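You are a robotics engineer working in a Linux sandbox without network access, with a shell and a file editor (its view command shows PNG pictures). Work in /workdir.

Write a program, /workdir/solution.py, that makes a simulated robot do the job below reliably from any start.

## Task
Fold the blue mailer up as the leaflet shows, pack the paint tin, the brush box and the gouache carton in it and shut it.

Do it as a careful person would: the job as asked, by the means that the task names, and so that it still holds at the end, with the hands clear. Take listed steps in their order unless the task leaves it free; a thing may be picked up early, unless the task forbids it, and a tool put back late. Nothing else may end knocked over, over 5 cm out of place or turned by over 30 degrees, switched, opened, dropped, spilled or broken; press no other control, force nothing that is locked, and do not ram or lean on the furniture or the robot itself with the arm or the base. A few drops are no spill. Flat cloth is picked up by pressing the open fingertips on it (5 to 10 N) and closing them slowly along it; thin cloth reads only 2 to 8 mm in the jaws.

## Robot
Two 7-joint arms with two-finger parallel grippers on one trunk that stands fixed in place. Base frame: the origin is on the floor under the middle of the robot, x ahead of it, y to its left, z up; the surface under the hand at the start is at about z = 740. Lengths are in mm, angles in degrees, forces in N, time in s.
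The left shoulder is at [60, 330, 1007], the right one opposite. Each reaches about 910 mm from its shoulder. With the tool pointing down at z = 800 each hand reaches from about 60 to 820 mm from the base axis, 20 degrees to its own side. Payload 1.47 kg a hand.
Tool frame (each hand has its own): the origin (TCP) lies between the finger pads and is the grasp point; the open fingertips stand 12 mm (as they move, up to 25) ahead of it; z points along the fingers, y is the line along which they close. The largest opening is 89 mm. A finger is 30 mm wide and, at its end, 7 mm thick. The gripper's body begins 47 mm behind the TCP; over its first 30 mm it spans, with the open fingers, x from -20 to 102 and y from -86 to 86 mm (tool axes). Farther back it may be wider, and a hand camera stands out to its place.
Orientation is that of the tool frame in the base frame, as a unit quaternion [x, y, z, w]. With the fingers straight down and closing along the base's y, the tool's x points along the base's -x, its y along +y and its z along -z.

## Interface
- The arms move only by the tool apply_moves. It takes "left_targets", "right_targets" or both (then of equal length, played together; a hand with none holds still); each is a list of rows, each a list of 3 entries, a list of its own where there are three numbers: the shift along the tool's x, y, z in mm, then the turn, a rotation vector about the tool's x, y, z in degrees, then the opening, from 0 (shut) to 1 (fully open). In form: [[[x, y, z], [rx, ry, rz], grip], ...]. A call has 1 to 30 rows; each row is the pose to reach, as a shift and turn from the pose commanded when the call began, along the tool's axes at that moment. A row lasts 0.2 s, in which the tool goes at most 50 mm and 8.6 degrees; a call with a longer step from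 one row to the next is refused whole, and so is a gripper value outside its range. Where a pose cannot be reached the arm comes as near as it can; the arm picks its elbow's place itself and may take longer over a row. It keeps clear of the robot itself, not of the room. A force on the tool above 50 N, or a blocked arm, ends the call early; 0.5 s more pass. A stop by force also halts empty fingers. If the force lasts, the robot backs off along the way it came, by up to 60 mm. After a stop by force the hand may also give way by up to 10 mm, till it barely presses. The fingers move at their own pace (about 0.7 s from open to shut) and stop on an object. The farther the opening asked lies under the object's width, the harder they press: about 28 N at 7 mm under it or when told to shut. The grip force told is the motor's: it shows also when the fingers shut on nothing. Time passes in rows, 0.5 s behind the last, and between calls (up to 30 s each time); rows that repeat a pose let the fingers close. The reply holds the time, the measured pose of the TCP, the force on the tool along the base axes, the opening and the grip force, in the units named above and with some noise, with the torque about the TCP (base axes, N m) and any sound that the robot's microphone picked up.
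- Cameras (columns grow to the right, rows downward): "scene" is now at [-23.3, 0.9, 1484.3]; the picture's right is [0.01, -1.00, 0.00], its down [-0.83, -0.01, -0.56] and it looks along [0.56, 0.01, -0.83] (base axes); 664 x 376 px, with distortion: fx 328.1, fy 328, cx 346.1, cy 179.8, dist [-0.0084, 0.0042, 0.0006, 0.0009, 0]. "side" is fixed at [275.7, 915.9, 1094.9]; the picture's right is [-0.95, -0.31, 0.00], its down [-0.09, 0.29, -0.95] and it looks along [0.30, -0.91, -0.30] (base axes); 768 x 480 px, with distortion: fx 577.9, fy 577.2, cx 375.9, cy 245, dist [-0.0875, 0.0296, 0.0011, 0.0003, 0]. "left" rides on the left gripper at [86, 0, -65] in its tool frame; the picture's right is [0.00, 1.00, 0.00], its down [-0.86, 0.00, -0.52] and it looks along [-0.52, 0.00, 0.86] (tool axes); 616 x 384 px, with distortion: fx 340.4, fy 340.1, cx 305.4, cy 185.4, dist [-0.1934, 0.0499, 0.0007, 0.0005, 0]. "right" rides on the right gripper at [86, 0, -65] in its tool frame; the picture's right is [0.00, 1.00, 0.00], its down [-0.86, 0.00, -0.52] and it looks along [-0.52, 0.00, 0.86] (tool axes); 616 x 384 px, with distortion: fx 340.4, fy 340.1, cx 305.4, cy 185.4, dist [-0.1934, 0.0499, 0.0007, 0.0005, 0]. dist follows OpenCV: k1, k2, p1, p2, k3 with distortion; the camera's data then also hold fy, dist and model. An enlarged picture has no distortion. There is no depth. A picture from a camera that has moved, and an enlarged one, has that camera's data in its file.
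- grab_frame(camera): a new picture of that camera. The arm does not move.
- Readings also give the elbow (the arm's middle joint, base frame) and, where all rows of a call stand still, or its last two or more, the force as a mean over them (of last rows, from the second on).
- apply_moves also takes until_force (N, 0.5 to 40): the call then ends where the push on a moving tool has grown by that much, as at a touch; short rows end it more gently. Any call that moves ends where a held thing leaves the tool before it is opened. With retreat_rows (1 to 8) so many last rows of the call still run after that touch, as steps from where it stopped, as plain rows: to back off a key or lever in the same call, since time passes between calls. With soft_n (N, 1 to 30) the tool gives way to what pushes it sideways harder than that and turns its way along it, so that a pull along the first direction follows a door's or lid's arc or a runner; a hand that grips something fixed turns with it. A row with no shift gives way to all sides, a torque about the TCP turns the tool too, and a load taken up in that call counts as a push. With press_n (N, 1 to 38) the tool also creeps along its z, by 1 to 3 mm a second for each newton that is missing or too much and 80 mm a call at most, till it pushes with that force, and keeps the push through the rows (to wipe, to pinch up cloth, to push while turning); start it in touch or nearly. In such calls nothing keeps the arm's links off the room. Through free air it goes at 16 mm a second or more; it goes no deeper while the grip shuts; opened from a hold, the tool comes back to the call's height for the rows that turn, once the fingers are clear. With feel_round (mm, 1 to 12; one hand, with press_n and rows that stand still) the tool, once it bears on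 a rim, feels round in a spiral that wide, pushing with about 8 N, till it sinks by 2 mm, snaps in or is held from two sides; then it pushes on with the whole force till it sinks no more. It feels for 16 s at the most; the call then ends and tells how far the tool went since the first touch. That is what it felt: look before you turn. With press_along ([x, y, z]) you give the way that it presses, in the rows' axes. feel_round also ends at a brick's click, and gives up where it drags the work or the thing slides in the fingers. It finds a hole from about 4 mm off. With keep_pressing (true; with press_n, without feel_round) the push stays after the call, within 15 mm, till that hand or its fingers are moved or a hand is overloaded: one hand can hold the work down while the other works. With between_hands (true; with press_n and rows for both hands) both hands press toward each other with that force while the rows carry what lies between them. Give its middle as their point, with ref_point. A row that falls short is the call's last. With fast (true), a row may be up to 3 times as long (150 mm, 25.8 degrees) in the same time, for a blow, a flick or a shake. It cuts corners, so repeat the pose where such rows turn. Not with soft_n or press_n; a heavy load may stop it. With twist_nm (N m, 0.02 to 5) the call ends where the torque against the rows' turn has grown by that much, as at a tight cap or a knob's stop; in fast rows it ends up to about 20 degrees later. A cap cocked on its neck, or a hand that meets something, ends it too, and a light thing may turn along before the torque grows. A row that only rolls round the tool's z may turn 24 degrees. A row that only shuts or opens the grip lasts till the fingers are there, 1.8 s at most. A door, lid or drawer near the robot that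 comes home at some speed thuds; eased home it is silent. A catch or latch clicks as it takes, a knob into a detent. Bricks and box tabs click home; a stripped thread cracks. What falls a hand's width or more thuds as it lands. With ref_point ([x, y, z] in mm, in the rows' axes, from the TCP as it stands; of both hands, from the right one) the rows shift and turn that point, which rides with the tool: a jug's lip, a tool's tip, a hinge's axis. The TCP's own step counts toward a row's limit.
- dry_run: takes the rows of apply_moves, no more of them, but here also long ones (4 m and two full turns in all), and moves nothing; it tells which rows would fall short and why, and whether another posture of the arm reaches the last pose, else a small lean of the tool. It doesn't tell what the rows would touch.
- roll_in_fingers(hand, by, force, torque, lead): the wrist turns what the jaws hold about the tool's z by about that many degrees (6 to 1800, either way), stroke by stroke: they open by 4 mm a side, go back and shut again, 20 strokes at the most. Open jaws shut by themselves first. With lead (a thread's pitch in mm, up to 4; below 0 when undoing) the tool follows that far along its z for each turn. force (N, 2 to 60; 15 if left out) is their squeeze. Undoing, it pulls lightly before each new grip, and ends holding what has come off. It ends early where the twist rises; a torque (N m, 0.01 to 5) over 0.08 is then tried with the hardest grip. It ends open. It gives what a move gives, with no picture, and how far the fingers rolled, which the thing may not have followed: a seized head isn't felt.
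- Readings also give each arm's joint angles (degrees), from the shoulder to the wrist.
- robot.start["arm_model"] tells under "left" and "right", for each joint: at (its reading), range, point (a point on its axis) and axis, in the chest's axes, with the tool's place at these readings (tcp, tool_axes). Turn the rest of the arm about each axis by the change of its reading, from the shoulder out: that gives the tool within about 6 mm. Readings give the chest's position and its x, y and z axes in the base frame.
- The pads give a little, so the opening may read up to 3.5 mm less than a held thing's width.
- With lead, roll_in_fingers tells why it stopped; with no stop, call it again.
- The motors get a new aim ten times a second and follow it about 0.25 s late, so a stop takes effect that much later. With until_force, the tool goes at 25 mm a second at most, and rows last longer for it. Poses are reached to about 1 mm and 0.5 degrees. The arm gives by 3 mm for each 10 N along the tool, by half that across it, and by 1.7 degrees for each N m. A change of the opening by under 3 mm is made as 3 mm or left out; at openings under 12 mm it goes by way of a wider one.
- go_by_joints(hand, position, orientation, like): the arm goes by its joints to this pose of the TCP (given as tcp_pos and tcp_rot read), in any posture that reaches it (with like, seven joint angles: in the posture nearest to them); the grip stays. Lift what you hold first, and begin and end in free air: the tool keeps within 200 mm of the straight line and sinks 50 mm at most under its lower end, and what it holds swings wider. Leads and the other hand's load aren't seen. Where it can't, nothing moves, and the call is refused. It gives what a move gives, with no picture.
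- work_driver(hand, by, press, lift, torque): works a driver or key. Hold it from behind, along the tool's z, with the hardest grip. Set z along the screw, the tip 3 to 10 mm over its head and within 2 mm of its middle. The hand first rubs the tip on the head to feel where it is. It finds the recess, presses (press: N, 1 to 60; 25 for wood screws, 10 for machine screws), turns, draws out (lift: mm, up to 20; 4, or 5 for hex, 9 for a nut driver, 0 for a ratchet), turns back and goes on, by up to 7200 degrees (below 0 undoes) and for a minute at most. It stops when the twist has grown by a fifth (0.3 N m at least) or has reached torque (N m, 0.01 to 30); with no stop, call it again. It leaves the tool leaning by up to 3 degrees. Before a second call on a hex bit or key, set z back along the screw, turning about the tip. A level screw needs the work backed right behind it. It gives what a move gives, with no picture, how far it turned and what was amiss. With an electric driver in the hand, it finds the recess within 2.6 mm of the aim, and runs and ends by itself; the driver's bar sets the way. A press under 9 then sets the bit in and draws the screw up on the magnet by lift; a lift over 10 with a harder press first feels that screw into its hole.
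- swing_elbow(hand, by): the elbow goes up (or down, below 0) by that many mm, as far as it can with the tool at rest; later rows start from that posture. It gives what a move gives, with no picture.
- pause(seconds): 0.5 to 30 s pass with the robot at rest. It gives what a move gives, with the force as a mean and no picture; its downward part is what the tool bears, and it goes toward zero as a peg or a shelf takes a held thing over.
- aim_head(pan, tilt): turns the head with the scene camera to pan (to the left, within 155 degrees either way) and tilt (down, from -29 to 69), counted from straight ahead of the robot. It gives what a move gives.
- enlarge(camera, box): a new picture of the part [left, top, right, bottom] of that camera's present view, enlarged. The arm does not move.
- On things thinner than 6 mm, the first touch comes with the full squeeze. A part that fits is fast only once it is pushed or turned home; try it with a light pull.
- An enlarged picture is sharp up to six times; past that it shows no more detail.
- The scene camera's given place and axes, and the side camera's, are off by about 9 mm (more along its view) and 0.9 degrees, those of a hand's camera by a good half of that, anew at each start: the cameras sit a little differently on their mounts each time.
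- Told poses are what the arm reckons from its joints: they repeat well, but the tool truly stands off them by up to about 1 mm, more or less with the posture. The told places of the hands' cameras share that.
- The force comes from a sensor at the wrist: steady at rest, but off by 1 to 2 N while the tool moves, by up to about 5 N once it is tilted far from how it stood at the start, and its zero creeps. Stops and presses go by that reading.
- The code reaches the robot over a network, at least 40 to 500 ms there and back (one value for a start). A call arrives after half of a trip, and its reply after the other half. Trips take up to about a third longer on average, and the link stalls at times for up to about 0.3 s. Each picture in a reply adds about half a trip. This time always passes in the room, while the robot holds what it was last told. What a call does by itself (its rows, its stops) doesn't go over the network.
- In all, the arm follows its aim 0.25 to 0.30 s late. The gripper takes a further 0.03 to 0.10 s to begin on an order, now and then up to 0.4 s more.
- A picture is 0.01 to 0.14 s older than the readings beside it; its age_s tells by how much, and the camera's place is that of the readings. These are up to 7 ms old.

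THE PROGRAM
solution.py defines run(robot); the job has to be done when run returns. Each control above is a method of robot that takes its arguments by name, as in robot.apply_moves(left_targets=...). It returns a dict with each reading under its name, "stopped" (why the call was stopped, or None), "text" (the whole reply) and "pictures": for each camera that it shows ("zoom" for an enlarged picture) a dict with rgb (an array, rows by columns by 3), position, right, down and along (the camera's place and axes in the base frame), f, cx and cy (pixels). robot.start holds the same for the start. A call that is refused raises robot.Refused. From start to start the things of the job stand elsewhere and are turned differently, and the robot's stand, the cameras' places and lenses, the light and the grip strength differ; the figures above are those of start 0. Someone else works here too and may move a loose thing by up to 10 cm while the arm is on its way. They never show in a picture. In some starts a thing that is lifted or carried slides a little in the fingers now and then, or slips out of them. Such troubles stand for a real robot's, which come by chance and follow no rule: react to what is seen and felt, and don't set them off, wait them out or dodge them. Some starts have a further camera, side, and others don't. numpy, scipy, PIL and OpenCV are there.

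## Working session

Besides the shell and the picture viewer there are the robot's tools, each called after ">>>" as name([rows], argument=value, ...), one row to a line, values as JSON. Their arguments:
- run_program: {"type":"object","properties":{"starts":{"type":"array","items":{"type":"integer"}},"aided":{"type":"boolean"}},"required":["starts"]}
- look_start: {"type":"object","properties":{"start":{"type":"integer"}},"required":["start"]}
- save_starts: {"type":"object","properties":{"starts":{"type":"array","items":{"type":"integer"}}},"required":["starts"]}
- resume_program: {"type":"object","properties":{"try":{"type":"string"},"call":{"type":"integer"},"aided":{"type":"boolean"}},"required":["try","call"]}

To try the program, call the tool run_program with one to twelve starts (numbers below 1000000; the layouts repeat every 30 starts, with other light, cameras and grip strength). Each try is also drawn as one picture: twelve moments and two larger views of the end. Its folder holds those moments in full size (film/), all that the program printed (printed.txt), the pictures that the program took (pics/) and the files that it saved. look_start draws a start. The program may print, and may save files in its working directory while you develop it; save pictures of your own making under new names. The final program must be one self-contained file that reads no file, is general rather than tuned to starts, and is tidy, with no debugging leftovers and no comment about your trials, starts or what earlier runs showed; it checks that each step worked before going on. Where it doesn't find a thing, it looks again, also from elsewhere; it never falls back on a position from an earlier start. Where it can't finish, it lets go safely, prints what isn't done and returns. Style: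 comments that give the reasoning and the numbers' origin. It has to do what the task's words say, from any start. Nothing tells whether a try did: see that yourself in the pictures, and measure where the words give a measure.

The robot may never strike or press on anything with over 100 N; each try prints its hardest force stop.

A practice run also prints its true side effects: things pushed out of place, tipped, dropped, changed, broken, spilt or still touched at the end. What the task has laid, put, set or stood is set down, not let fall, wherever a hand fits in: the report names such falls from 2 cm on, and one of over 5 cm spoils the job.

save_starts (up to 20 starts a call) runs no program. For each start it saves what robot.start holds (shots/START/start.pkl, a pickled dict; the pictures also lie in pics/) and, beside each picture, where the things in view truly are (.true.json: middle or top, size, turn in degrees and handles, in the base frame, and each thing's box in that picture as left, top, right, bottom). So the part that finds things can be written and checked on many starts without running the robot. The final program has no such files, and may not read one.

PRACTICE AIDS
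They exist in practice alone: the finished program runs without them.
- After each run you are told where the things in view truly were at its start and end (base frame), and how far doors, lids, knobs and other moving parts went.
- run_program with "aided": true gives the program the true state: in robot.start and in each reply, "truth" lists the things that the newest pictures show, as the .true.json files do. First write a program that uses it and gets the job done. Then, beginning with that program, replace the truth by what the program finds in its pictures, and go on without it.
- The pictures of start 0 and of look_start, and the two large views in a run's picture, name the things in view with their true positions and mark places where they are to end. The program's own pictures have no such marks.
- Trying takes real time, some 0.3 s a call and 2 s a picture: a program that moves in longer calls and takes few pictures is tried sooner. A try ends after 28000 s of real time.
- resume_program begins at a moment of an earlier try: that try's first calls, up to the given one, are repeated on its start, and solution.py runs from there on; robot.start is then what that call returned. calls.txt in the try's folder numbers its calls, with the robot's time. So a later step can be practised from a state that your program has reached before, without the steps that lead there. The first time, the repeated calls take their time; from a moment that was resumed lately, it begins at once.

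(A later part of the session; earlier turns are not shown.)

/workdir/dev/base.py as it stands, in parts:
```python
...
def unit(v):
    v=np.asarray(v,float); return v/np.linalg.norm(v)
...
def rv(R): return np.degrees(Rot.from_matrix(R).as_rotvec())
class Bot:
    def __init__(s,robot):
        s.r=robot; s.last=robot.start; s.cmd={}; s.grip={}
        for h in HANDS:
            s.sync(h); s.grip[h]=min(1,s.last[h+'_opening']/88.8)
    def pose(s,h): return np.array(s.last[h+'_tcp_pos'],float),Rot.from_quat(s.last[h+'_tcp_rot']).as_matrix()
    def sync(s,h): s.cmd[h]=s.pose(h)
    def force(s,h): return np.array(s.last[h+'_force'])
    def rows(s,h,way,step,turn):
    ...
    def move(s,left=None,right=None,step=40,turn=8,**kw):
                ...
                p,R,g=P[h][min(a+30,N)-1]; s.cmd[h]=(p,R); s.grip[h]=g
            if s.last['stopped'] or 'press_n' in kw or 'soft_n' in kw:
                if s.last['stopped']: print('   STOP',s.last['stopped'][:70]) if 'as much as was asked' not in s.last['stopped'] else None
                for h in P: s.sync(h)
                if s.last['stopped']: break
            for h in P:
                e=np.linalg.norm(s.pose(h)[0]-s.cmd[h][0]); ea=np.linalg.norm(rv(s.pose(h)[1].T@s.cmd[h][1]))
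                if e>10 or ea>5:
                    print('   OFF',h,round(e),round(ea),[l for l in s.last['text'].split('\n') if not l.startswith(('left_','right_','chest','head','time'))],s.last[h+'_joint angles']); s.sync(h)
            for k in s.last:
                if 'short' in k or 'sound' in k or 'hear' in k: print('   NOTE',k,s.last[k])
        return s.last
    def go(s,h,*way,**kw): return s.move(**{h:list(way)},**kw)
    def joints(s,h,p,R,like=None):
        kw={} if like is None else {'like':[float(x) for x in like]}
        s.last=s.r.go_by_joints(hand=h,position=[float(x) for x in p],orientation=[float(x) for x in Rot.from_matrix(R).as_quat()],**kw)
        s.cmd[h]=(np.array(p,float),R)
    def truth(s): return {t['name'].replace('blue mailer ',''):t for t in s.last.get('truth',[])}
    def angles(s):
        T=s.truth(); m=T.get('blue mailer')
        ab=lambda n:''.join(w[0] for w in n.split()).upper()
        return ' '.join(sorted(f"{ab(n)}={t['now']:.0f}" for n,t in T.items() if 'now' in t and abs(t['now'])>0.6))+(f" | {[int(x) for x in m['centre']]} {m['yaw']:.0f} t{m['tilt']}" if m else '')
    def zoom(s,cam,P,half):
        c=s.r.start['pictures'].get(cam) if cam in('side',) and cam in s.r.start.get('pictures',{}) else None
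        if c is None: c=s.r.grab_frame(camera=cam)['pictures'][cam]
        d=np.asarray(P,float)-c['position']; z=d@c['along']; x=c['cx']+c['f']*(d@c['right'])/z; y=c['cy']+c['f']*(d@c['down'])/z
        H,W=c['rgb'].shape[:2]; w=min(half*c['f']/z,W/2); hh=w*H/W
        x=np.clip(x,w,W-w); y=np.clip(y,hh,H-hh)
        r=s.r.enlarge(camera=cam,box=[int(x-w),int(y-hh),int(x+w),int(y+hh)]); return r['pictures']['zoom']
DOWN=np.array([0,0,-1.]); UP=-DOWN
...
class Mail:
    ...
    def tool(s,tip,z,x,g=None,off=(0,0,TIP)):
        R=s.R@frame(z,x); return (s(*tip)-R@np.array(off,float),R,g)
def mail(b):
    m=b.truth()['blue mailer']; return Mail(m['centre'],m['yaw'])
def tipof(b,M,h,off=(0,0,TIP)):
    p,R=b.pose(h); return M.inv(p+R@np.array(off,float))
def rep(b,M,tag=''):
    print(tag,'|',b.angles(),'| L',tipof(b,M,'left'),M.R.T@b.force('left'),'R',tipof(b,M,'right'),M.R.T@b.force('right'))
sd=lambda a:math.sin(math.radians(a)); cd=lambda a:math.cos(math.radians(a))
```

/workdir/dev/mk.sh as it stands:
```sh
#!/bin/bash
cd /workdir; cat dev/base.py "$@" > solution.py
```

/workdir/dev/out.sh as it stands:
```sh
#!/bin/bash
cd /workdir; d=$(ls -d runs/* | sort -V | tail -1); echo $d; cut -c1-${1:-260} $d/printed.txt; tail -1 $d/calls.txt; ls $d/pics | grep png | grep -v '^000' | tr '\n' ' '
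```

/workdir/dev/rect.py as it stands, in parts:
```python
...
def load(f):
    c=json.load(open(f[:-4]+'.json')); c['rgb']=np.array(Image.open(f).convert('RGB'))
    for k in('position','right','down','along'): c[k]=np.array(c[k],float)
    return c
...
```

```bash
cd /workdir; dev/out.sh 200
```

```text
runs/007_start2
hold |  | [402, 117, 741] -103 t0 | L [-70.2 -20.6   9.5] [-0.5 -0.8  1.7] R [  65.4 -144.8   20.2] [-0.1 -0.2 -0.4]
tilt 0 [1, 0, 0]
w0 -0.19995199875199887
   -139.0 [  65.1 -139.1   -0.1] [-0.3 -0.1  0.3]  | [402, 117, 741] -
   -138.0 [  65.5 -137.7    0.1] [ 0.   0.3 -0.1]  | [402, 117, 741] -
   -137.0 [  65.4 -136.8    0.1] [ 0.5  0.1 -0.3]  | [402, 117, 741] -
   -136.0 [  65.4 -135.8    0. ] [ 0.4 -0.5 -0.1]  | [402, 117, 741] -
   -135.0 [  65.5 -135.2    0. ] [ 0.6 -0.4  0. ]  | [403, 117, 741] -
   -134.0 [  65.4 -134.2    0.1] [ 0.2 -0.8  0.1]  | [404, 117, 741] -
   -133.0 [  65.4 -133.4    0. ] [ 0.2 -0.1  0.5]  | [405, 117, 741] -
arc3 |  | [405, 117, 741] -102 t0 | L [-70.2 -20.6   9.5] [-0.4 -0.5  1. ] R [  64.6 -133.3    3.5] [0.5 0.1 0. ]
arc6 |  | [405, 117, 741] -102 t0 | L [-70.2 -20.6   9.5] [-0.1 -0.3  1. ] R [  64.9 -132.3    6.6] [ 0.1  0.2 -0.1]
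arc12 |  | [405, 117, 741] -102 t0 | L [-70.2 -20.6   9.5] [-0.4 -0.6  0.8] R [  64.7 -132.3   13.6] [0. 0. 0.]
tilt 10 [1, 0, 0]
w0 0.6439320376213118
   -139.0 [  65.  -139.     0.6] [ 0.1 -0.3  0.1]  | [405, 117, 741] -
   -138.0 [  65.1 -137.8    0.8] [ 0.2  0.1 -0.2]  | [405, 117, 741] -
   -137.0 [  65.  -137.     0.5] [ 0.2  0.1 -0.2]  | [405, 117, 741] -
   -136.0 [  64.9 -135.9    0.7] [ 0.3 -0.   0.1]  | [405, 117, 741] -
   -135.0 [  64.8 -134.9    0.6] [0.2 0.1 0.1]  | [405, 117, 741] -
   -134.0 [  64.9 -134.     0.5] [0.1 0.  0.3]  | [405, 117, 741] -
   -133.0 [  65.  -132.9    0.7] [ 0.1  0.1 -0.1]  | [405, 117, 741] -
arc3 |  | [405, 117, 741] -102 t0 | L [-70.2 -20.6   9.6] [-0.2 -0.4  0.4] R [  64.9 -132.7    4.1] [-0.2 -0.   0. ]
arc6 |  | [405, 117, 741] -102 t0 | L [-70.2 -20.6   9.6] [ 0.1 -0.4  0.4] R [  64.8 -132.8    7. ] [-0.1  0.3  0.2]
arc12 |  | [405, 117, 741] -102 t0 | L [-70.2 -20.6   9.6] [-0.1 -0.2  0.4] R [  64.4 -131.7   14. ] [ 0.1 -0.4 -0.2]
tilt -10 [1, 0, 0]
w0 0.25026967357200647
   -139.0 [  64.5 -138.8    0.7] [-0.   0.1  0.1]  | [405, 117, 741] -
   -138.0 [  64.4 -137.7    0.7] [0.  0.4 0.2]  | [405, 117, 741] -
   -137.0 [  64.5 -136.8    0.7] [0.3 0.5 0. ]  | [405, 117, 741] -
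   -136.0 [  64.2 -135.9    0.5] [0.1 0.2 0. ]  | [405, 117, 741] -
   -135.0 [  64.5 -134.7    0.6] [0.4 0.1 0. ]  | [405, 117, 741] -
   -134.0 [  64.4 -133.8    0.6] [-0.3  0.2  0.2]  | [405, 117, 741] -
   -133.0 [  64.5 -132.9    0.5] [ 0.1 -0.5 -0.1]  | [405, 117, 741] -
arc3 |  | [406, 116, 742] -102 t0 | L [-70.2 -20.6   9.6] [-0.1 -0.1  0.3] R [  64.4 -132.5    4.2] [-0.3  0.  -0.3]
arc6 |  | [406, 116, 741] -102 t0 | L [-70.2 -20.6   9.6] [-0.  -0.4  0.2] R [  64.4 -131.6    7.4] [0.1 0.1 0. ]
arc12 |  | [406, 116, 741] -102 t0 | L [-70.2 -20.6   9.6] [-0.1 -0.2  0.2] R [  64.7 -131.    14.8] [ 0.1  0.  -0.8]
tilt 0 [0, -1, 0]
   OFF right 3 37 ["right hand out of reach, approached as far as the arm can: row 8 (row 8: the arm would meet the robot's body; short by 0.0 mm and 7.0 degrees)", "right joints allow a turn about th
   OFF right 24 37 ["right hand out of reach, approached as far as the arm can: row 1 (row 1: the arm would meet the robot's body; short by 5.0 mm and 7.0 degrees)", "right joints allow a turn about t
w0 15.47324995647034
   OFF right 1 37 ["right hand out of reach, approached as far as the arm can: row 1 (row 1: the arm would meet the robot's body; short by 0.0 mm and 7.0 degrees)", "right joints allow a turn about th
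   -148.0 [  63.6 -149.5   15.5] [0.1 0.4 0. ]  | [406, 116, 741] -
   OFF right 1 37 ["right hand out of reach, approached as far as the arm can: row 1 (row 1: the arm would meet the robot's body; short by 0.0 mm and 7.0 degrees)", "right joints allow a turn about th
   -147.0 [  63.6 -149.5   15.5] [ 0.3  0.1 -0.1]  | [406, 116, 741] -
   OFF right 2 37 ["right hand out of reach, approached as far as the arm can: row 1 (row 1: the arm would meet the robot's body; short by 0.0 mm and 7.0 degrees)", "right joints allow a turn about th
   -146.0 [  63.6 -149.5   15.5] [0.2 0.3 0. ]  | [406, 116, 741] -
   OFF right 3 37 ["right hand out of reach, approached as far as the arm can: row 1 (row 1: the arm would meet the robot's body; short by 1.0 mm and 7.0 degrees)", "right joints allow a turn about th
   -145.0 [  63.6 -149.5   15.5] [0.  0.4 0.2]  | [406, 116, 741] -
   OFF right 4 37 ["right hand out of reach, approached as far as the arm can: row 1 (row 1: the arm would meet the robot's body; short by 1.0 mm and 7.0 degrees)", "right joints allow a turn about th
   -144.0 [  63.6 -149.5   15.5] [0.3 0.2 0. ]  | [406, 116, 741] -
   OFF right 5 37 ["right hand out of reach, approached as far as the arm can: row 1 (row 1: the arm would meet the robot's body; short by 1.0 mm and 7.0 degrees)", "right joints allow a turn about th
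   -143.0 [  63.6 -149.5   15.5] [-0.   0.2  0. ]  | [406, 116, 741] -
   OFF right 6 37 ["right hand out of reach, approached as far as the arm can: row 1 (row 1: the arm would meet the robot's body; short by 1.0 mm and 7.0 degrees)", "right joints allow a turn about th
   -142.0 [  63.6 -149.5   15.5] [0.3 0.4 0. ]  | [406, 116, 741] -
   OFF right 7 37 ["right hand out of reach, approached as far as the arm can: row 1 (row 1: the arm would meet the robot's body; short by 1.0 mm and 5.0 degrees)", "right joints allow a turn about th
arc3 |  | [406, 116, 741] -102 t0 | L [-70.2 -20.6   9.6] [-0.2 -0.5  0.2] R [  63.6 -149.4   15.7] [ 0.   0.  -0.1]
   OFF right 10 37 ["right hand out of reach, approached as far as the arm can: row 1 (row 1: the arm would meet the robot's body; short by 1.0 mm and 4.0 degrees)", "right joints allow a turn about t
arc6 |  | [406, 116, 741] -102 t0 | L [-70.2 -20.6   9.6] [-0.2 -0.1  0.1] R [  63.6 -149.4   15.5] [ 0.   0.3 -0.1]
   OFF right 16 37 ["right hand out of reach, approached as far as the arm can: row 2 (row 2: the arm would meet the robot's body; short by 2.0 mm and 4.0 degrees)", "right joints allow a turn about t
arc12 |  | [406, 116, 741] -102 t0 | L [-70.2 -20.6   9.6] [-0.2 -0.3  0. ] R [  63.6 -149.4   15.5] [ 0.   0.4 -0.1]
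   OFF right 12 37 ["right hand out of reach, approached as far as the arm can: row 1 (row 1: the arm would meet the robot's body; short by 2.0 mm and 7.0 degrees)", "right joints allow a turn about t
tilt 15 [0, -1, 0]
   OFF right 9 41 ["right hand out of reach, approached as far as the arm can: row 1 (row 1: the arm would meet the robot's body; short by 1.0 mm and 7.0 degrees)", "right joints allow a turn about th
   OFF right 26 41 ["right hand out of reach, approached as far as the arm can: row 1 (row 1: the arm would meet the robot's body; short by 4.0 mm and 7.0 degrees)", "right joints allow a turn about t
w0 15.470899827774133
   OFF right 6 41 ["right hand out of reach, approached as far as the arm can: row 1 (row 1: the arm would meet the robot's body; short by 1.0 mm and 7.0 degrees)", "right joints allow a turn about th
   -148.0 [  63.6 -149.5   15.5] [0.1 0.3 0. ]  | [406, 116, 741] -
   OFF right 6 41 ["right hand out of reach, approached as far as the arm can: row 1 (row 1: the arm would meet the robot's body; short by 1.0 mm and 7.0 degrees)", "right joints allow a turn about th
   -147.0 [  63.6 -149.4   15.5] [0.5 0.2 0.1]  | [406, 116, 741] -
   OFF right 5 41 ["right hand out of reach, approached as far as the arm can: row 1 (row 1: the arm would meet the robot's body; short by 1.0 mm and 7.0 degrees)", "right joints allow a turn about th
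   -146.0 [  63.6 -149.4   15.5] [0.2 0.3 0.1]  | [406, 116, 741] -
   OFF right 4 41 ["right hand out of reach, approached as far as the arm can: row 1 (row 1: the arm would meet the robot's body; short by 1.0 mm and 7.0 degrees)", "right joints allow a turn about th
   -145.0 [  63.6 -149.4   15.5] [0.2 0.1 0.4]  | [406, 116, 741] -
   OFF right 3 41 ["right hand out of reach, approached as far as the arm can: row 1 (row 1: the arm would meet the robot's body; short by 0.0 mm and 7.0 degrees)", "right joints allow a turn about th
   -144.0 [  63.6 -149.4   15.5] [ 0.1  0.2 -0.1]  | [406, 116, 741] -
   OFF right 2 41 ["right hand out of reach, approached as far as the arm can: row 1 (row 1: the arm would meet the robot's body; short by 0.0 mm and 7.0 degrees)", "right joints allow a turn about th
   -143.0 [  63.6 -149.4   15.5] [ 0.1  0.1 -0.1]  | [406, 116, 741] -
   OFF right 1 41 ["right hand out of reach, approached as far as the arm can: row 1 (row 1: the arm would meet the robot's body; short by 0.0 mm and 7.0 degrees)", "right joints allow a turn about th
   -142.0 [  63.6 -149.4   15.5] [-0.   0.1  0. ]  | [406, 116, 741] -
   OFF right 3 41 ["right hand out of reach, approached as far as the arm can: row 1 (row 1: the arm would meet the robot's body; short by 1.0 mm and 7.0 degrees)", "right joints allow a turn about th
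arc3 |  | [406, 116, 741] -102 t0 | L [-70.2 -20.6   9.6] [-0.3 -0.3  0. ] R [  63.6 -149.4   15.5] [0.1 0.2 0. ]
   OFF right 6 41 ["right hand out of reach, approached as far as the arm can: row 1 (row 1: the arm would meet the robot's body; short by 1.0 mm and 6.0 degrees)", "right joints allow a turn about th
arc6 |  | [406, 116, 741] -102 t0 | L [-70.2 -20.6   9.6] [-0.2 -0.   0.2] R [  63.6 -149.4   15.5] [ 0.1 -0.1  0.2]
   OFF right 14 41 ["right hand out of reach, approached as far as the arm can: row 1 (row 1: the arm would meet the robot's body; short by 1.0 mm and 3.0 degrees)", "right joints allow a turn about t
arc12 |  | [406, 116, 741] -102 t0 | L [-70.2 -20.6   9.6] [ 0.  -0.5  0. ] R [  63.6 -149.4   15.5] [0.1 0.1 0. ]
   OFF right 19 41 ["right hand out of reach, approached as far as the arm can: row 1 (row 1: the arm would meet the robot's body; short by 3.0 mm and 7.0 degrees)", "right joints allow a turn about t
69 114.7 s apply_moves
```

```bash
cd /workdir; python3 - <<'E'
s=open('dev/base.py').read()
s=s.replace("""s.last[h+'_joint angles']); s.sync(h)""","""s.last[h+'_joint angles']); s.sync(h); raise SystemExit""")
s=s.replace("""            s.sync(h); s.grip[h]=min""","""            s.arm[h]=Arm(h); s.sync(h); s.grip[h]=min""").replace("s.cmd={}; s.grip={}","s.cmd={}; s.grip={}; s.arm={}")
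s=s.replace("""        kw={} if like is None else""","""        if like is None: like=s.arm[h].ik(p,R)
        kw={} if like is None else""")
s=s.replace("""    def truth(s):""","""    def press(s,h,n=15,along=None,rows=4):
        d=s.cmd[h][1].T@(DOWN if along is None else along)
        return s.go(h,*[(None,None)]*rows,press_n=n,keep_pressing=True,press_along=[float(x) for x in d])
    def truth(s):""")
import pickle
am=pickle.load(open('shots/0/start.pkl','rb'))['arm_model']
s=s.replace("class Bot:",f'''ARM_MODEL={am!r}
class Arm:
    def __init__(s,h):
        m=ARM_MODEL[h]; s.at=np.array(m['at']); s.lo,s.hi=np.array(m['range']).T
        s.pt=np.array(m['point'])+[0,0,1007.]; s.ax=np.array([unit(a) for a in m['axis']]); s.tcp=np.array(m['tcp'])+[0,0,1007.]; s.R0=np.array(m['tool_axes']).T
    def fk(s,q):
        R=np.eye(3); t=np.zeros(3); P=[]; A=[]
        Rs=Rot.from_rotvec(s.ax*np.radians(q-s.at)[:,None]).as_matrix()
        for i in range(7):
            P.append(R@s.pt[i]+t); A.append(R@s.ax[i]); t=t+R@(s.pt[i]-Rs[i]@s.pt[i]); R=R@Rs[i]
        return R@s.tcp+t,R@s.R0,np.array(P),np.array(A)
    def solve(s,p,R,q,w3=None):
        q=np.array(q,float)
        for it in range(60):
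            x,Q,P,A=s.fk(q); e=np.r_[p-x,200*Rot.from_matrix(R@Q.T).as_rotvec()]
            if np.linalg.norm(e)<0.5: return q
            J=np.vstack([np.cross(A,x-P).T,200*A.T])
            if w3 is not None: J[:,2]=0
            d=np.degrees(J.T@np.linalg.solve(J@J.T+100*np.eye(6),e)); q=q+d*min(1,25/abs(d).max())
            q[6]=(q[6]+180)%360-180; q[:6]=np.clip(q,s.lo,s.hi)[:6]
        return None
    def ik(s,p,R):
        best=None
        for j3 in (0,-25,25,-50,50):
            d=p-s.pt[0]; j1=np.degrees(np.arctan2(d[1],d[0]))*s.ax[0][2]
            q=s.solve(p,R,[j1,0,j3,100,0,70,0],w3=0)
            if q is None: continue
            m=min((q-s.lo).min(),(s.hi-q).min()); c=abs(j3)*0.3+max(0,40-m)*2
            if best is None or c<best[0]: best=(c,q)
        return None if best is None else best[1]
class Bot:''')
open('dev/base.py','w').write(s)
E
cat > dev/e3.py <<'E'
def run(robot):
    b=Bot(robot); M=mail(b)
    zl=[sd(25),0,-cd(25)]
    L=lambda u,v,w: M.tool((u,v,w),zl,[-1,0,0],0)
    b.joints('left',*L(-100,0,200)[:2]); b.joints('right',*M.tool((80,-150,200),DOWN,[1,0,0],0)[:2])
    print(b.last['left_joint angles'],b.last['right_joint angles'])
    b.move(left=[L(-70,-20,15)],right=[M.tool((65,-145,20),DOWN,[1,0,0],0)])
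    b.go('left',L(-70,-20,0),until_force=2); b.press('left',20); rep(b,M,'hold')
    for tilt,x in ((0,[1,0,0]),(10,[1,0,0]),(-10,[1,0,0])):
        print('tilt',tilt,x)
        Rt=lambda u,v,w: M.tool((u,v,w),[0,sd(tilt),-cd(tilt)],x,0)
        vs=-141
        b.go('right',Rt(65,vs,15))
        b.go('right',Rt(65,vs,-8),until_force=2)
        w0=tipof(b,M,'right')[2]; print('w0',w0)
        for v in np.arange(vs+4,vs+11,1.):
            b.go('right',Rt(65,v,w0-0.2),(None,None),(None,None)); f=M.R.T@b.force('right'); print('  ',v,tipof(b,M,'right'),f)
            if f[1]<-5: break
        for a in (3,6,12,20):
            b.go('right',Rt(65,v+69*(1-cd(a)),w0+69*sd(a)),step=1); rep(b,M,f'arc{a}')
        b.go('right',Rt(65,vs-10,25)); rep(b,M,'off')
        if b.truth()['front wall']['now']>3: break
E
dev/mk.sh dev/e3.py
```

```text
(no output)
```

>>> run_program(starts=[2], aided=true)

```text
start 2: the program ran to its end; ended at 93 s after 47 calls; force stops 0; side effects: kit mailer is still touched; picture: runs/008_start2/film.png
truly, at the start (base frame, mm): blue mailer middle [402.0, 117.0, 741.0], turned -103.0 degrees; paint tin middle [336.0, -410.0, 757.0], turned 132.0 degrees; blue mailer inside top [406.0, 116.0, 743.0], turned -103.0 degrees; brush box middle [394.0, -358.0, 757.0], turned 132.0 degrees; gouache carton middle [445.0, -313.0, 757.0], turned 132.0 degrees; blue mailer right outer wall middle [372.0, -18.0, 741.0], turned to 0.0 degrees (shut 90.0, open 0.0); blue mailer front wall middle [308.0, 138.0, 741.0], turned to 0.0 degrees (shut 90.0, open 0.0); blue mailer back wall middle [496.0, 96.0, 741.0], turned to -0.0 degrees (shut 90.0, open 0.0); blue mailer right front ear middle [282.0, 13.0, 741.0], turned to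 -0.0 degrees (shut 90.0, open 0.0); blue mailer right wall top middle [364.0, -55.0, 741.0], turned to 0.0 degrees (shut 90.0, open 0.0); blue mailer right back ear middle [466.0, -28.0, 741.0], turned to 0.0 degrees (shut 90.0, open 0.0); goods board middle [389.0, -363.0, 744.0], turned 132.0 degrees; blue mailer right inner wall middle [355.0, -91.0, 741.0], turned to 0.0 degrees (shut 90.0, open 0.0); blue mailer left outer wall middle [432.0, 252.0, 741.0], turned to 0.0 degrees (shut 90.0, open 0.0); blue mailer left front ear middle [337.0, 262.0, 741.0], turned to -0.0 degrees (shut 90.0, open 0.0); blue mailer left back ear middle [522.0, 221.0, 741.0], turned to 0.0 degrees (shut 90.0, open 0.0)
truly, at the end (base frame, mm): blue mailer middle [406.0, 117.0, 741.0], turned -101.0 degrees; paint tin middle [336.0, -410.0, 757.0], turned 132.0 degrees; blue mailer inside top [410.0, 116.0, 743.0], turned -101.0 degrees; brush box middle [394.0, -358.0, 757.0], turned 132.0 degrees; gouache carton middle [445.0, -313.0, 757.0], turned 132.0 degrees; blue mailer left outer wall middle [434.0, 252.0, 742.0], turned to 0.0 degrees (shut 90.0, open 0.0); blue mailer left front ear middle [339.0, 260.0, 742.0], turned to 0.0 degrees (shut 90.0, open 0.0); blue mailer front wall middle [313.0, 136.0, 742.0], turned to 1.0 degrees (shut 90.0, open 0.0); blue mailer right front ear middle [288.0, 10.0, 742.0], turned to -0.0 degrees (shut 90.0, open 0.0); blue mailer left wall top middle [441.0, 289.0, 742.0], turned to -0.0 degrees (shut 90.0, open 0.0); blue mailer left back ear middle [525.0, 223.0, 742.0], turned to 0.0 degrees (shut 90.0, open 0.0); blue mailer left inner wall middle [449.0, 326.0, 742.0], turned to -0.0 degrees (shut 90.0, open 0.0); blue mailer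 back wall middle [501.0, 98.0, 742.0], turned to 0.0 degrees (shut 90.0, open 0.0); blue mailer right outer wall middle [379.0, -19.0, 742.0], turned to -0.0 degrees (shut 90.0, open 0.0); blue mailer right wall top middle [372.0, -56.0, 742.0], turned to -0.0 degrees (shut 90.0, open 0.0); blue mailer left lid wing middle [617.0, 194.0, 741.0], turned to 0.0 degrees (shut 90.0, open 0.0)
truly, parts that move: blue mailer right outer wall turns from 90 (shut) to 0 (open) degrees: 0 at the start, 0 to 0 on the way, -0 at the end; blue mailer front wall turns from 90 (shut) to 0 (open) degrees: 0 at the start, 0 to 2.6 on the way, 1 at the end; blue mailer back wall turns from 90 (shut) to 0 (open) degrees: -0 at the start, -0 to -0 on the way, 0 at the end; blue mailer right front ear turns from 90 (shut) to 0 (open) degrees: -0 at the start, -0 to -0 on the way, -0 at the end; blue mailer right wall top turns from 90 (shut) to 0 (open) degrees: 0 at the start, 0 to 0 on the way, -0 at the end; blue mailer right back ear turns from 90 (shut) to 0 (open) degrees: 0 at the start, 0 to 0 on the way, 0 at the end; blue mailer right inner wall turns from 90 (shut) to 0 (open) degrees: 0 at the start, 0 to 0 on the way, -0 at the end; blue mailer left outer wall turns from 90 (shut) to 0 (open) degrees: 0 at the start, 0 to 0 on the way, 0 at the end
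.1   9.1] [ 1.  -5.1 21. ] R [  65.5 -131.6    3.5] [ 1.1 -2.4 -1. ]
arc6 | FW=1 | [406, 117, 741] -101 t0 | L [-70.7 -18.    9.1] [ 1.  -5.1 20.9] R [  64.5 -130.2    7.8] [ 0.2 -0.5 -0.1]
arc12 | FW=1 | [406, 117, 741] -101 t0 | L [-70.7 -17.9   9.1] [ 0.9 -5.  21.1] R [  65.2 -129.6   14.7] [0.3 0.1 0.1]
arc20 | FW=1 | [406, 117, 741] -101 t0 | L [-70.8 -17.8   9.1] [ 0.9 -4.9 20.8] R [  64.9 -126.8   24.6] [0.3 0.3 0.1]
off | FW=1 | [406, 117, 741] -101 t0 | L [-70.8 -17.8   9.1] [ 0.9 -4.6 20.7] R [  65.  -150.6   24.2] [0.6 0.4 0.3]
tilt 10 [1, 0, 0]
w0 1.3516989825302517
   -137.0 [  64.3 -137.2    1.4] [0.1 0.2 0.2]
   -136.0 [  64.2 -137.     1.3] [ 0.4 -1.7  2.4]
   -135.0 [  64.6 -135.9    1.4] [-0.   0.1  0.2]
   -134.0 [  64.5 -134.5    1.5] [0.3 0.3 0.1]
   -133.0 [  64.3 -134.3    1.3] [-0.3 -1.3  2.3]
   -132.0 [  64.8 -132.8    1.4] [ 0.8 -1.9  3. ]
   -131.0 [  64.8 -131.3    1.5] [ 0.9 -0.2  0.1]
arc3 |  | [406, 117, 741] -101 t0 | L [-70.7 -17.4   9. ] [ 0.7 -4.4 20.5] R [  64.7 -130.9    5.1] [ 0.3 -0.   0.2]
arc6 |  | [406, 117, 741] -101 t0 | L [-70.7 -17.4   9. ] [ 0.8 -4.3 20.5] R [  64.8 -131.4    8.8] [-0.1 -0.  -0.1]
arc12 |  | [406, 117, 741] -102 t0 | L [-70.8 -17.3   9. ] [ 0.5 -4.  20.2] R [  64.7 -129.8   15.8] [ 0.5  0.1 -0.2]
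arc20 |  | [406, 117, 741] -102 t0 | L [-70.8 -17.3   9. ] [ 0.7 -4.3 20.3] R [  65.  -126.9   24.7] [0.3 0.1 0.1]
off |  | [406, 117, 741] -102 t0 | L [-70.7 -17.3   9. ] [ 0.8 -4.1 19.2] R [  64.5 -150.4   24.8] [-0.3  0.3  0. ]
tilt -10 [1, 0, 0]
w0 1.3439320376213573
   -137.0 [  64.5 -137.8    1.5] [ 1.4 -0.9  2.9]
   -136.0 [  63.9 -136.5    1.4] [ 0.4 -1.7  2.7]
   -135.0 [  63.9 -135.3    1.4] [ 0.6 -1.7  2.9]
   -134.0 [  63.9 -135.2    1.4] [ 0.4 -1.8  2.7]
   -133.0 [  63.8 -133.3    1.4] [ 0.2  0.6 -0.2]
   -132.0 [  63.7 -132.9    1.4] [ 0.1 -1.4  2.5]
   -131.0 [  64.2 -131.5    1.4] [ 0.9 -2.6  0. ]
arc3 | FW=3 | [406, 117, 741] -101 t0 | L [-70.7 -17.1   9. ] [-0.7 -2.4 19.3] R [  64.2 -131.1    4. ] [-0.3 -2.4 -1. ]
arc6 | FW=1 | [406, 117, 741] -101 t0 | L [-70.7 -17.    9. ] [-0.8 -2.6 19.3] R [  64.4 -130.     8.9] [ 0.1  0.3 -0.1]
arc12 | FW=1 | [406, 117, 741] -101 t0 | L [-70.7 -17.    9. ] [-0.7 -2.7 19.6] R [  64.1 -129.4   15.6] [0.2 0.1 0. ]
arc20 | FW=1 | [406, 117, 741] -101 t0 | L [-70.7 -17.    9. ] [-0.6 -2.4 19. ] R [  64.5 -127.3   25.2] [0.4 0.4 0.1]
off | FW=1 | [406, 117, 741] -101 t0 | L [-70.7 -17.    9. ] [-0.3 -2.3 18.5] R [  64.6 -150.6   25.4] [0.1 0.3 0.5]
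```

```bash
cd /workdir; dev/out.sh 200 | head -24
```

```text
runs/008_start2
[5.2, -13.7, -2.4, 134.1, 26.2, 66.6, 67.9] [62.3, -5.2, 3.8, 123.2, 0.3, 62.0, 169.1]
hold |  | [402, 117, 741] -103 t0 | L [-70.3 -20.4   9. ] [ 0.5 -7.3 20.1] R [  65.2 -145.2   20.2] [0.2 0.  0.1]
tilt 0 [1, 0, 0]
w0 1.0002399275418838
   -137.0 [  64.8 -136.5    1.1] [ 0.5 -0.2  0.1]
   -136.0 [  64.6 -136.3    0.9] [ 0.  -1.9  2.3]
   -135.0 [  64.9 -135.     0.9] [ 0.  -2.4  0.6]
   -134.0 [  65.2 -134.1    0.9] [ 0.7 -2.6  0.1]
   -133.0 [  65.3 -134.     0.9] [ 0.9 -2.4 -0.1]
   -132.0 [  65.1 -132.9    0.7] [ 1.9 -3.4  0.6]
   -131.0 [  65.3 -132.2    1. ] [ 1.2 -2.9 -0.2]
arc3 | FW=2 | [406, 117, 741] -101 t0 | L [-70.7 -18.1   9.1] [ 1.  -5.1 21. ] R [  65.5 -131.6    3.5] [ 1.1 -2.4 -1. ]
arc6 | FW=1 | [406, 117, 741] -101 t0 | L [-70.7 -18.    9.1] [ 1.  -5.1 20.9] R [  64.5 -130.2    7.8] [ 0.2 -0.5 -0.1]
arc12 | FW=1 | [406, 117, 741] -101 t0 | L [-70.7 -17.9   9.1] [ 0.9 -5.  21.1] R [  65.2 -129.6   14.7] [0.3 0.1 0.1]
arc20 | FW=1 | [406, 117, 741] -101 t0 | L [-70.8 -17.8   9.1] [ 0.9 -4.9 20.8] R [  64.9 -126.8   24.6] [0.3 0.3 0.1]
off | FW=1 | [406, 117, 741] -101 t0 | L [-70.8 -17.8   9.1] [ 0.9 -4.6 20.7] R [  65.  -150.6   24.2] [0.6 0.4 0.3]
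tilt 10 [1, 0, 0]
w0 1.3516989825302517
   -137.0 [  64.3 -137.2    1.4] [0.1 0.2 0.2]
   -136.0 [  64.2 -137.     1.3] [ 0.4 -1.7  2.4]
   -135.0 [  64.6 -135.9    1.4] [-0.   0.1  0.2]
   -134.0 [  64.5 -134.5    1.5] [0.3 0.3 0.1]
   -133.0 [  64.3 -134.3    1.3] [-0.3 -1.3  2.3]
```

```bash
cd /workdir; cat > dev/e3.py <<'E'
def run(robot):
    b=Bot(robot); M=mail(b)
    zl=[sd(25),0,-cd(25)]
    L=lambda u,v,w: M.tool((u,v,w),zl,[-1,0,0],0.6)
    Rt=lambda u,v,w: M.tool((u,v,w),DOWN,[1,0,0],0)
    U=50
    b.joints('left',*L(-100,0,200)[:2]); b.joints('right',*Rt(80,-150,200)[:2])
    b.move(left=[L(-60,0,15)],right=[Rt(U,-142,10)])
    b.go('left',L(-60,0,0),until_force=2); b.press('left',25); rep(b,M,'hold')
    b.go('right',Rt(U,-142,-8),until_force=2)
    w0=tipof(b,M,'right')[2]; print('w0',w0)
    b.go('right',Rt(U,-135,w0-0.5),step=2); rep(b,M,'edge')
    al=[float(x) for x in b.cmd['right'][1].T@M.v]
    b.go('right',*[(None,None)]*5,press_n=5,press_along=al); rep(b,M,'pressed')
    for i in range(4):
        p,R=b.cmd['right']
        b.go('right',(p+UP*6,R),step=1,press_n=5,press_along=al); rep(b,M,'up')
    if b.truth()['front wall']['now']<8: return
    # go on with the fingertip behind the wall
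    def at(a,r=55): # finger's front lower edge touches the wall's outer face at radius r
        return Rt(U,-61.5-r*cd(a)+1.5*sd(a)*-1-7, 1.5+r*sd(a))
    t=tipof(b,M,'right')
    b.go('right',Rt(U,t[1]+6,t[2]),step=2); rep(b,M,'in')
    for v in (-110,-95,-82,-72):
        b.go('right',Rt(U,v,30),(None,None),(None,None),step=3); rep(b,M,f'v{v}')
        b.go('right',Rt(U,-140,30),step=10); rep(b,M,'   rel')
    b.zoom('side',M(0,-50,40),200)
E
dev/mk.sh dev/e3.py
```

```text
(no output)
```

>>> run_program(starts=[2], aided=true)

```text
start 2: the program ran to its end; ended at 33 s after 12 calls; force stops 0; side effects: kit mailer is still touched; picture: runs/009_start2/film.png
truly, at the start (base frame, mm): blue mailer middle [402.0, 117.0, 741.0], turned -103.0 degrees; paint tin middle [336.0, -410.0, 757.0], turned 132.0 degrees; blue mailer inside top [406.0, 116.0, 743.0], turned -103.0 degrees; brush box middle [394.0, -358.0, 757.0], turned 132.0 degrees; gouache carton middle [445.0, -313.0, 757.0], turned 132.0 degrees; blue mailer right outer wall middle [372.0, -18.0, 741.0], turned to 0.0 degrees (shut 90.0, open 0.0); blue mailer front wall middle [308.0, 138.0, 741.0], turned to 0.0 degrees (shut 90.0, open 0.0); blue mailer back wall middle [496.0, 96.0, 741.0], turned to -0.0 degrees (shut 90.0, open 0.0); blue mailer right front ear middle [282.0, 13.0, 741.0], turned to -0.0 degrees (shut 90.0, open 0.0); blue mailer right wall top middle [364.0, -55.0, 741.0], turned to 0.0 degrees (shut 90.0, open 0.0); blue mailer right back ear middle [466.0, -28.0, 741.0], turned to 0.0 degrees (shut 90.0, open 0.0); goods board middle [389.0, -363.0, 744.0], turned 132.0 degrees; blue mailer right inner wall middle [355.0, -91.0, 741.0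], turned to 0.0 degrees (shut 90.0, open 0.0); blue mailer left outer wall middle [432.0, 252.0, 741.0], turned to 0.0 degrees (shut 90.0, open 0.0); blue mailer left front ear middle [337.0, 262.0, 741.0], turned to -0.0 degrees (shut 90.0, open 0.0); blue mailer left back ear middle [522.0, 221.0, 741.0], turned to 0.0 degrees (shut 90.0, open 0.0)
truly, at the end (base frame, mm): blue mailer middle [403.0, 117.0, 741.0], turned -102.0 degrees; paint tin middle [336.0, -410.0, 757.0], turned 132.0 degrees; blue mailer inside top [407.0, 116.0, 743.0], turned -102.0 degrees; brush box middle [394.0, -358.0, 757.0], turned 132.0 degrees; gouache carton middle [445.0, -313.0, 757.0], turned 132.0 degrees; blue mailer front wall middle [310.0, 137.0, 742.0], turned to 0.8 degrees (shut 90.0, open 0.0); blue mailer left outer wall middle [432.0, 252.0, 741.0], turned to 0.0 degrees (shut 90.0, open 0.0); blue mailer right front ear middle [284.0, 12.0, 742.0], turned to 0.0 degrees (shut 90.0, open 0.0); blue mailer left wall top middle [440.0, 289.0, 742.0], turned to -0.0 degrees (shut 90.0, open 0.0); blue mailer left back ear middle [523.0, 222.0, 741.0], turned to 0.0 degrees (shut 90.0, open 0.0); blue mailer left front ear middle [337.0, 261.0, 742.0], turned to 0.0 degrees (shut 90.0, open 0.0); blue mailer back wall middle [498.0, 97.0, 742.0], turned to 0.0 degrees (shut 90.0, open 0.0); blue mailer right outer wall middle [375.0, -18.0, 742.0], turned to 0.1 degrees (shut 90.0, open 0.0); blue mailer left inner wall middle [448.0, 325.0, 742.0], turned to -0.0 degrees (shut 90.0, open 0.0); blue mailer right wall top middle [367.0, -55.0, 742.0], turned to -0.0 degrees (shut 90.0, open 0.0); blue mailer right inner wall middle [359.0, -92.0, 742.0], turned to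 -0.0 degrees (shut 90.0, open 0.0)
truly, parts that move: blue mailer right outer wall turns from 90 (shut) to 0 (open) degrees: 0 at the start, 0 to 0.1 on the way, 0.1 at the end; blue mailer front wall turns from 90 (shut) to 0 (open) degrees: 0 at the start, 0 to 0.8 on the way, 0.8 at the end; blue mailer back wall turns from 90 (shut) to 0 (open) degrees: -0 at the start, -0 to -0 on the way, 0 at the end; blue mailer right front ear turns from 90 (shut) to 0 (open) degrees: -0 at the start, -0 to -0 on the way, 0 at the end; blue mailer right wall top turns from 90 (shut) to 0 (open) degrees: 0 at the start, 0 to 0 on the way, -0 at the end; blue mailer right back ear turns from 90 (shut) to 0 (open) degrees: 0 at the start, 0 to 0 on the way, 0 at the end; blue mailer right inner wall turns from 90 (shut) to 0 (open) degrees: 0 at the start, 0 to 0 on the way, -0 at the end; blue mailer left outer wall turns from 90 (shut) to 0 (open) degrees: 0 at the start, 0 to 0 on the way, 0 at the end
hold |  | [402, 117, 741] -103 t0 | L [-59.7   1.3   6.3] [ 1.  -6.3 25.3] R [  50.7 -142.2    9.8] [0.1 0.3 0.1]
w0 0.8001920044160897
edge |  | [402, 117, 741] -103 t0 | L [-59.8   1.4   6.3] [ 1.1 -6.2 25.4] R [  50.  -136.5    0.9] [ 1.2 -3.7  2.4]
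pressed |  | [402, 117, 741] -103 t0 | L [-59.8   1.5   6.3] [ 0.9 -6.  24.7] R [  50.  -136.2    0.9] [ 1.2 -4.3  2.9]
up | FW=1 | [403, 117, 741] -102 t0 | L [-60.    2.4   6.4] [ 1.3 -5.1 25. ] R [  50.  -132.     6.3] [ 0.3 -0.  -0.5]
up | FW=1 | [403, 117, 741] -102 t0 | L [-60.    2.4   6.4] [ 1.1 -4.9 24.6] R [  49.4 -118.9   12.5] [ 0.3 -0.1 -0.1]
up | FW=1 | [403, 117, 741] -102 t0 | L [-60.    2.4   6.4] [ 1.2 -4.7 25. ] R [  50.5 -106.    18.8] [ 0.4 -0.3  0. ]
up | FW=1 | [403, 117, 741] -102 t0 | L [-60.    2.4   6.4] [ 1.  -4.8 24.9] R [ 50.1 -93.2  24.3] [0.1 0.  0.2]
```

```bash
cd /workdir; dev/out.sh 200 | head -8
```

```text
runs/009_start2
hold |  | [402, 117, 741] -103 t0 | L [-59.7   1.3   6.3] [ 1.  -6.3 25.3] R [  50.7 -142.2    9.8] [0.1 0.3 0.1]
w0 0.8001920044160897
edge |  | [402, 117, 741] -103 t0 | L [-59.8   1.4   6.3] [ 1.1 -6.2 25.4] R [  50.  -136.5    0.9] [ 1.2 -3.7  2.4]
pressed |  | [402, 117, 741] -103 t0 | L [-59.8   1.5   6.3] [ 0.9 -6.  24.7] R [  50.  -136.2    0.9] [ 1.2 -4.3  2.9]
up | FW=1 | [403, 117, 741] -102 t0 | L [-60.    2.4   6.4] [ 1.3 -5.1 25. ] R [  50.  -132.     6.3] [ 0.3 -0.  -0.5]
up | FW=1 | [403, 117, 741] -102 t0 | L [-60.    2.4   6.4] [ 1.1 -4.9 24.6] R [  49.4 -118.9   12.5] [ 0.3 -0.1 -0.1]
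up | FW=1 | [403, 117, 741] -102 t0 | L [-60.    2.4   6.4] [ 1.2 -4.7 25. ] R [  50.5 -106.    18.8] [ 0.4 -0.3  0. ]
```

```bash
cd /workdir; cat > dev/e3.py <<'E'
def run(robot):
    b=Bot(robot); M=mail(b)
    zl=[sd(25),0,-cd(25)]
    L=lambda u,v,w: M.tool((u,v,w),zl,[-1,0,0],0.6)
    Rt=lambda u,v,w: M.tool((u,v,w),DOWN,[1,0,0],0)
    U=32; S=(None,None)
    b.joints('left',*L(-100,0,200)[:2]); b.joints('right',*Rt(80,-150,200)[:2])
    b.move(left=[L(-50,0,15)],right=[Rt(U,-142,10)])
    b.go('left',L(-50,0,0),until_force=2); b.press('left',25); rep(b,M,'hold')
    b.go('right',Rt(U,-142,-8),until_force=2)
    w0=tipof(b,M,'right')[2]; print('w0',w0)
    def sh(tag): print(tag,tipof(b,M,'right'),M.R.T@b.force('right'),b.angles())
    for v in np.arange(-137,-128,1.):
        b.go('right',Rt(U,v,w0+0.1),S,S); sh(v)
        if (M.R.T@b.force('right'))[1]<-7: break
    for h in (1,2,3,4,6,8,11,14,18,24):
        a=math.degrees(math.asin(h/69))
        b.go('right',Rt(U,v+69*(1-cd(a)),w0+h),S,S,step=0.7); sh(f'h{h}')
    if b.truth()['front wall']['now']<8: return
    t=tipof(b,M,'right')
    for v in (-118,-105,-92,-80,-70):
        b.go('right',Rt(U,v,28),S,S,step=2); sh(f'v{v}')
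        b.go('right',Rt(U,-130,28),step=10); sh('   rel')
    b.zoom('side',M(0,-50,40),200)
E
dev/mk.sh dev/e3.py
```

```text
(no output)
```

>>> run_program(starts=[2], aided=true)

```text
start 2: the program ran to its end; ended at 53 s after 23 calls; force stops 0; side effects: kit mailer is still touched; picture: runs/010_start2/film.png
truly, at the start (base frame, mm): blue mailer middle [402.0, 117.0, 741.0], turned -103.0 degrees; paint tin middle [336.0, -410.0, 757.0], turned 132.0 degrees; blue mailer inside top [406.0, 116.0, 743.0], turned -103.0 degrees; brush box middle [394.0, -358.0, 757.0], turned 132.0 degrees; gouache carton middle [445.0, -313.0, 757.0], turned 132.0 degrees; blue mailer right outer wall middle [372.0, -18.0, 741.0], turned to 0.0 degrees (shut 90.0, open 0.0); blue mailer front wall middle [308.0, 138.0, 741.0], turned to 0.0 degrees (shut 90.0, open 0.0); blue mailer back wall middle [496.0, 96.0, 741.0], turned to -0.0 degrees (shut 90.0, open 0.0); blue mailer right front ear middle [282.0, 13.0, 741.0], turned to -0.0 degrees (shut 90.0, open 0.0); blue mailer right wall top middle [364.0, -55.0, 741.0], turned to 0.0 degrees (shut 90.0, open 0.0); blue mailer right back ear middle [466.0, -28.0, 741.0], turned to 0.0 degrees (shut 90.0, open 0.0); goods board middle [389.0, -363.0, 744.0], turned 132.0 degrees; blue mailer right inner wall middle [355.0, -91.0, 741.0], turned to 0.0 degrees (shut 90.0, open 0.0); blue mailer left outer wall middle [432.0, 252.0, 741.0], turned to 0.0 degrees (shut 90.0, open 0.0); blue mailer left front ear middle [337.0, 262.0, 741.0], turned to -0.0 degrees (shut 90.0, open 0.0); blue mailer left back ear middle [522.0, 221.0, 741.0], turned to 0.0 degrees (shut 90.0, open 0.0)
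truly, at the end (base frame, mm): blue mailer middle [405.0, 117.0, 741.0], turned -102.0 degrees; paint tin middle [336.0, -410.0, 757.0], turned 132.0 degrees; blue mailer inside top [409.0, 116.0, 743.0], turned -102.0 degrees; brush box middle [394.0, -358.0, 757.0], turned 132.0 degrees; gouache carton middle [445.0, -313.0, 757.0], turned 132.0 degrees; blue mailer front wall middle [311.0, 137.0, 741.0], turned to 0.0 degrees (shut 90.0, open 0.0); blue mailer left outer wall middle [433.0, 252.0, 741.0], turned to 0.0 degrees (shut 90.0, open 0.0); blue mailer right front ear middle [286.0, 12.0, 742.0], turned to 0.0 degrees (shut 90.0, open 0.0); blue mailer back wall middle [499.0, 97.0, 741.0], turned to 0.0 degrees (shut 90.0, open 0.0); blue mailer left back ear middle [524.0, 222.0, 742.0], turned to 0.0 degrees (shut 90.0, open 0.0); blue mailer left wall top middle [441.0, 289.0, 742.0], turned to -0.0 degrees (shut 90.0, open 0.0); blue mailer left front ear middle [338.0, 261.0, 742.0], turned to 0.0 degrees (shut 90.0, open 0.0); blue mailer left inner wall middle [449.0, 325.0, 742.0], turned to -0.0 degrees (shut 90.0, open 0.0); blue mailer right outer wall middle [376.0, -18.0, 742.0], turned to 0.1 degrees (shut 90.0, open 0.0); blue mailer left lid wing middle [616.0, 192.0, 742.0], turned to 0.0 degrees (shut 90.0, open 0.0); blue mailer lid middle [591.0, 77.0, 742.0], turned to -0.0 degrees (shut 90.0, open 0.0)
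truly, parts that move: blue mailer right outer wall turns from 90 (shut) to 0 (open) degrees: 0 at the start, 0 to 0.1 on the way, 0.1 at the end; blue mailer front wall turns from 90 (shut) to 0 (open) degrees: 0 at the start, 0 to 7.8 on the way, 0 at the end; blue mailer back wall turns from 90 (shut) to 0 (open) degrees: -0 at the start, -0 to -0 on the way, 0 at the end; blue mailer right front ear turns from 90 (shut) to 0 (open) degrees: -0 at the start, -0 to -0 on the way, 0 at the end; blue mailer right wall top turns from 90 (shut) to 0 (open) degrees: 0 at the start, 0 to 0 on the way, -0 at the end; blue mailer right back ear turns from 90 (shut) to 0 (open) degrees: 0 at the start, 0 to 0 on the way, 0 at the end; blue mailer right inner wall turns from 90 (shut) to 0 (open) degrees: 0 at the start, 0 to 0 on the way, 0 at the end; blue mailer left outer wall turns from 90 (shut) to 0 (open) degrees: 0 at the start, 0 to 0 on the way, 0 at the end
hold |  | [402, 117, 741] -103 t0 | L [-50.    1.6   6.4] [ 0.8 -6.3 25.3] R [  32.6 -142.5    9.9] [ 0.1  0.2 -0.2]
w0 0.9001920044161125
-137.0 [  32.1 -136.7    0.8] [ 0.9 -2.4  0. ]  | [402, 117, 741] -103 t0
-136.0 [  32.1 -136.4    0.8] [ 0.8 -3.4 -0.2]  | [402, 117, 741] -103 t0
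-135.0 [  32.1 -136.2    0.8] [ 0.4 -3.6  0. ]  | [402, 117, 741] -103 t0
-134.0 [  32.1 -136.1    1. ] [ 0.9 -4.5 -0.1]  | [402, 117, 741] -102 t0
-133.0 [  32.3 -135.6    1. ] [ 1.2 -5.7  0.4]  | [402, 117, 741] -102 t0
-132.0 [  32.6 -135.3    0.9] [ 3.2 -6.2  1.3]  | [403, 117, 741] -102 t0
-131.0 [  32.5 -135.1    0.9] [ 3.1 -7.4  1.9]  | [403, 117, 741] -102 t0
h1 [  32.5 -134.2    1.3] [ 2.8 -6.   0.5]  | [404, 117, 741] -102 t0
h2 [  32.5 -134.     1.4] [ 2.3 -5.7 -0.6]  | [404, 117, 741] -102 t0
h3 [  32.5 -133.9    2.4] [ 2.4 -5.9 -0.6] FW=1 | [404, 117, 741] -102 t0
h4 [  32.6 -133.7    3.6] [ 2.2 -6.1 -0.5] FW=2 | [404, 117, 741] -102 t0
h6 [  32.6 -133.5    5.9] [ 2.  -5.7 -0.7] FW=4 | [404, 117, 741] -102 t0
h8 [  32.5 -133.3    7. ] [ 2.  -5.6 -1.6] FW=5 | [404, 117, 741] -102 t0
h11 [  32.5 -132.6   10.6] [ 1.6 -4.4 -1.9] FW=8 | [404, 117, 741] -102 t0
h14 [  31.7 -129.    14.5] [ 0.2 -0.1 -0.1]  | [405, 117, 741] -102 t0
h18 [  31.9 -128.1   18.8] [0.3 0.3 0.1]  | [405, 117, 741] -102 t0
h24 [  31.6 -126.3   24.8] [-0.1  0.2  0.1]  | [405, 117, 741] -102 t0
```

```bash
cd /workdir; dev/out.sh 200 | head -12
```

```text
runs/010_start2
hold |  | [402, 117, 741] -103 t0 | L [-50.    1.6   6.4] [ 0.8 -6.3 25.3] R [  32.6 -142.5    9.9] [ 0.1  0.2 -0.2]
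w0 0.9001920044161125
-137.0 [  32.1 -136.7    0.8] [ 0.9 -2.4  0. ]  | [402, 117, 741] -103 t0
-136.0 [  32.1 -136.4    0.8] [ 0.8 -3.4 -0.2]  | [402, 117, 741] -103 t0
-135.0 [  32.1 -136.2    0.8] [ 0.4 -3.6  0. ]  | [402, 117, 741] -103 t0
-134.0 [  32.1 -136.1    1. ] [ 0.9 -4.5 -0.1]  | [402, 117, 741] -102 t0
-133.0 [  32.3 -135.6    1. ] [ 1.2 -5.7  0.4]  | [402, 117, 741] -102 t0
-132.0 [  32.6 -135.3    0.9] [ 3.2 -6.2  1.3]  | [403, 117, 741] -102 t0
-131.0 [  32.5 -135.1    0.9] [ 3.1 -7.4  1.9]  | [403, 117, 741] -102 t0
h1 [  32.5 -134.2    1.3] [ 2.8 -6.   0.5]  | [404, 117, 741] -102 t0
h2 [  32.5 -134.     1.4] [ 2.3 -5.7 -0.6]  | [404, 117, 741] -102 t0
```

```bash
cd /workdir; cat > dev/e3.py <<'E'
def run(robot):
    b=Bot(robot); M=mail(b)
    zl=[sd(25),0,-cd(25)]
    L=lambda u,v,w: M.tool((u,v,w),zl,[-1,0,0],0.6)
    Rt=lambda u,v,w: M.tool((u,v,w),DOWN,[1,0,0],0)
    U=32; S=(None,None)
    b.joints('left',*L(-100,0,200)[:2]); b.joints('right',*Rt(80,-150,200)[:2])
    b.move(left=[L(-45,0,15)],right=[Rt(U,-142,10)])
    b.go('left',L(-45,0,0),until_force=2); b.press('left',32); rep(b,M,'hold')
    b.go('right',Rt(U,-142,-8),until_force=2)
    w0=tipof(b,M,'right')[2]; print('w0',w0)
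    def sh(tag): print(tag,tipof(b,M,'right'),M.R.T@b.force('right'),b.angles())
    r=69-10
    arc=lambda a: Rt(U,-61.5-6.5-r*cd(a),w0+(r+4)*sd(a))
    b.go('right',Rt(U,-138,w0),arc(0),arc(2),arc(5),arc(10),arc(15),step=3); sh('a15')
    for a in (20,25,30,40,50):
        b.go('right',arc(a),step=3); sh(f'a{a}')
    t=tipof(b,M,'right')
    b.go('right',Rt(U,-150,t[2]),step=3); sh('rel')
    if b.truth()['front wall']['now']<8: return
    b.go('right',Rt(U,-150,3),Rt(U,-125,3),Rt(U,-120,20),step=10); sh('under')
    for v in (-105,-92,-80,-72):
        b.go('right',Rt(U,v,25),S,S,step=2); sh(f'v{v}')
        b.go('right',Rt(U,-125,20),step=10); sh('   rel')
    b.zoom('side',M(0,-50,40),200)
E
dev/mk.sh dev/e3.py
```

```text
(no output)
```

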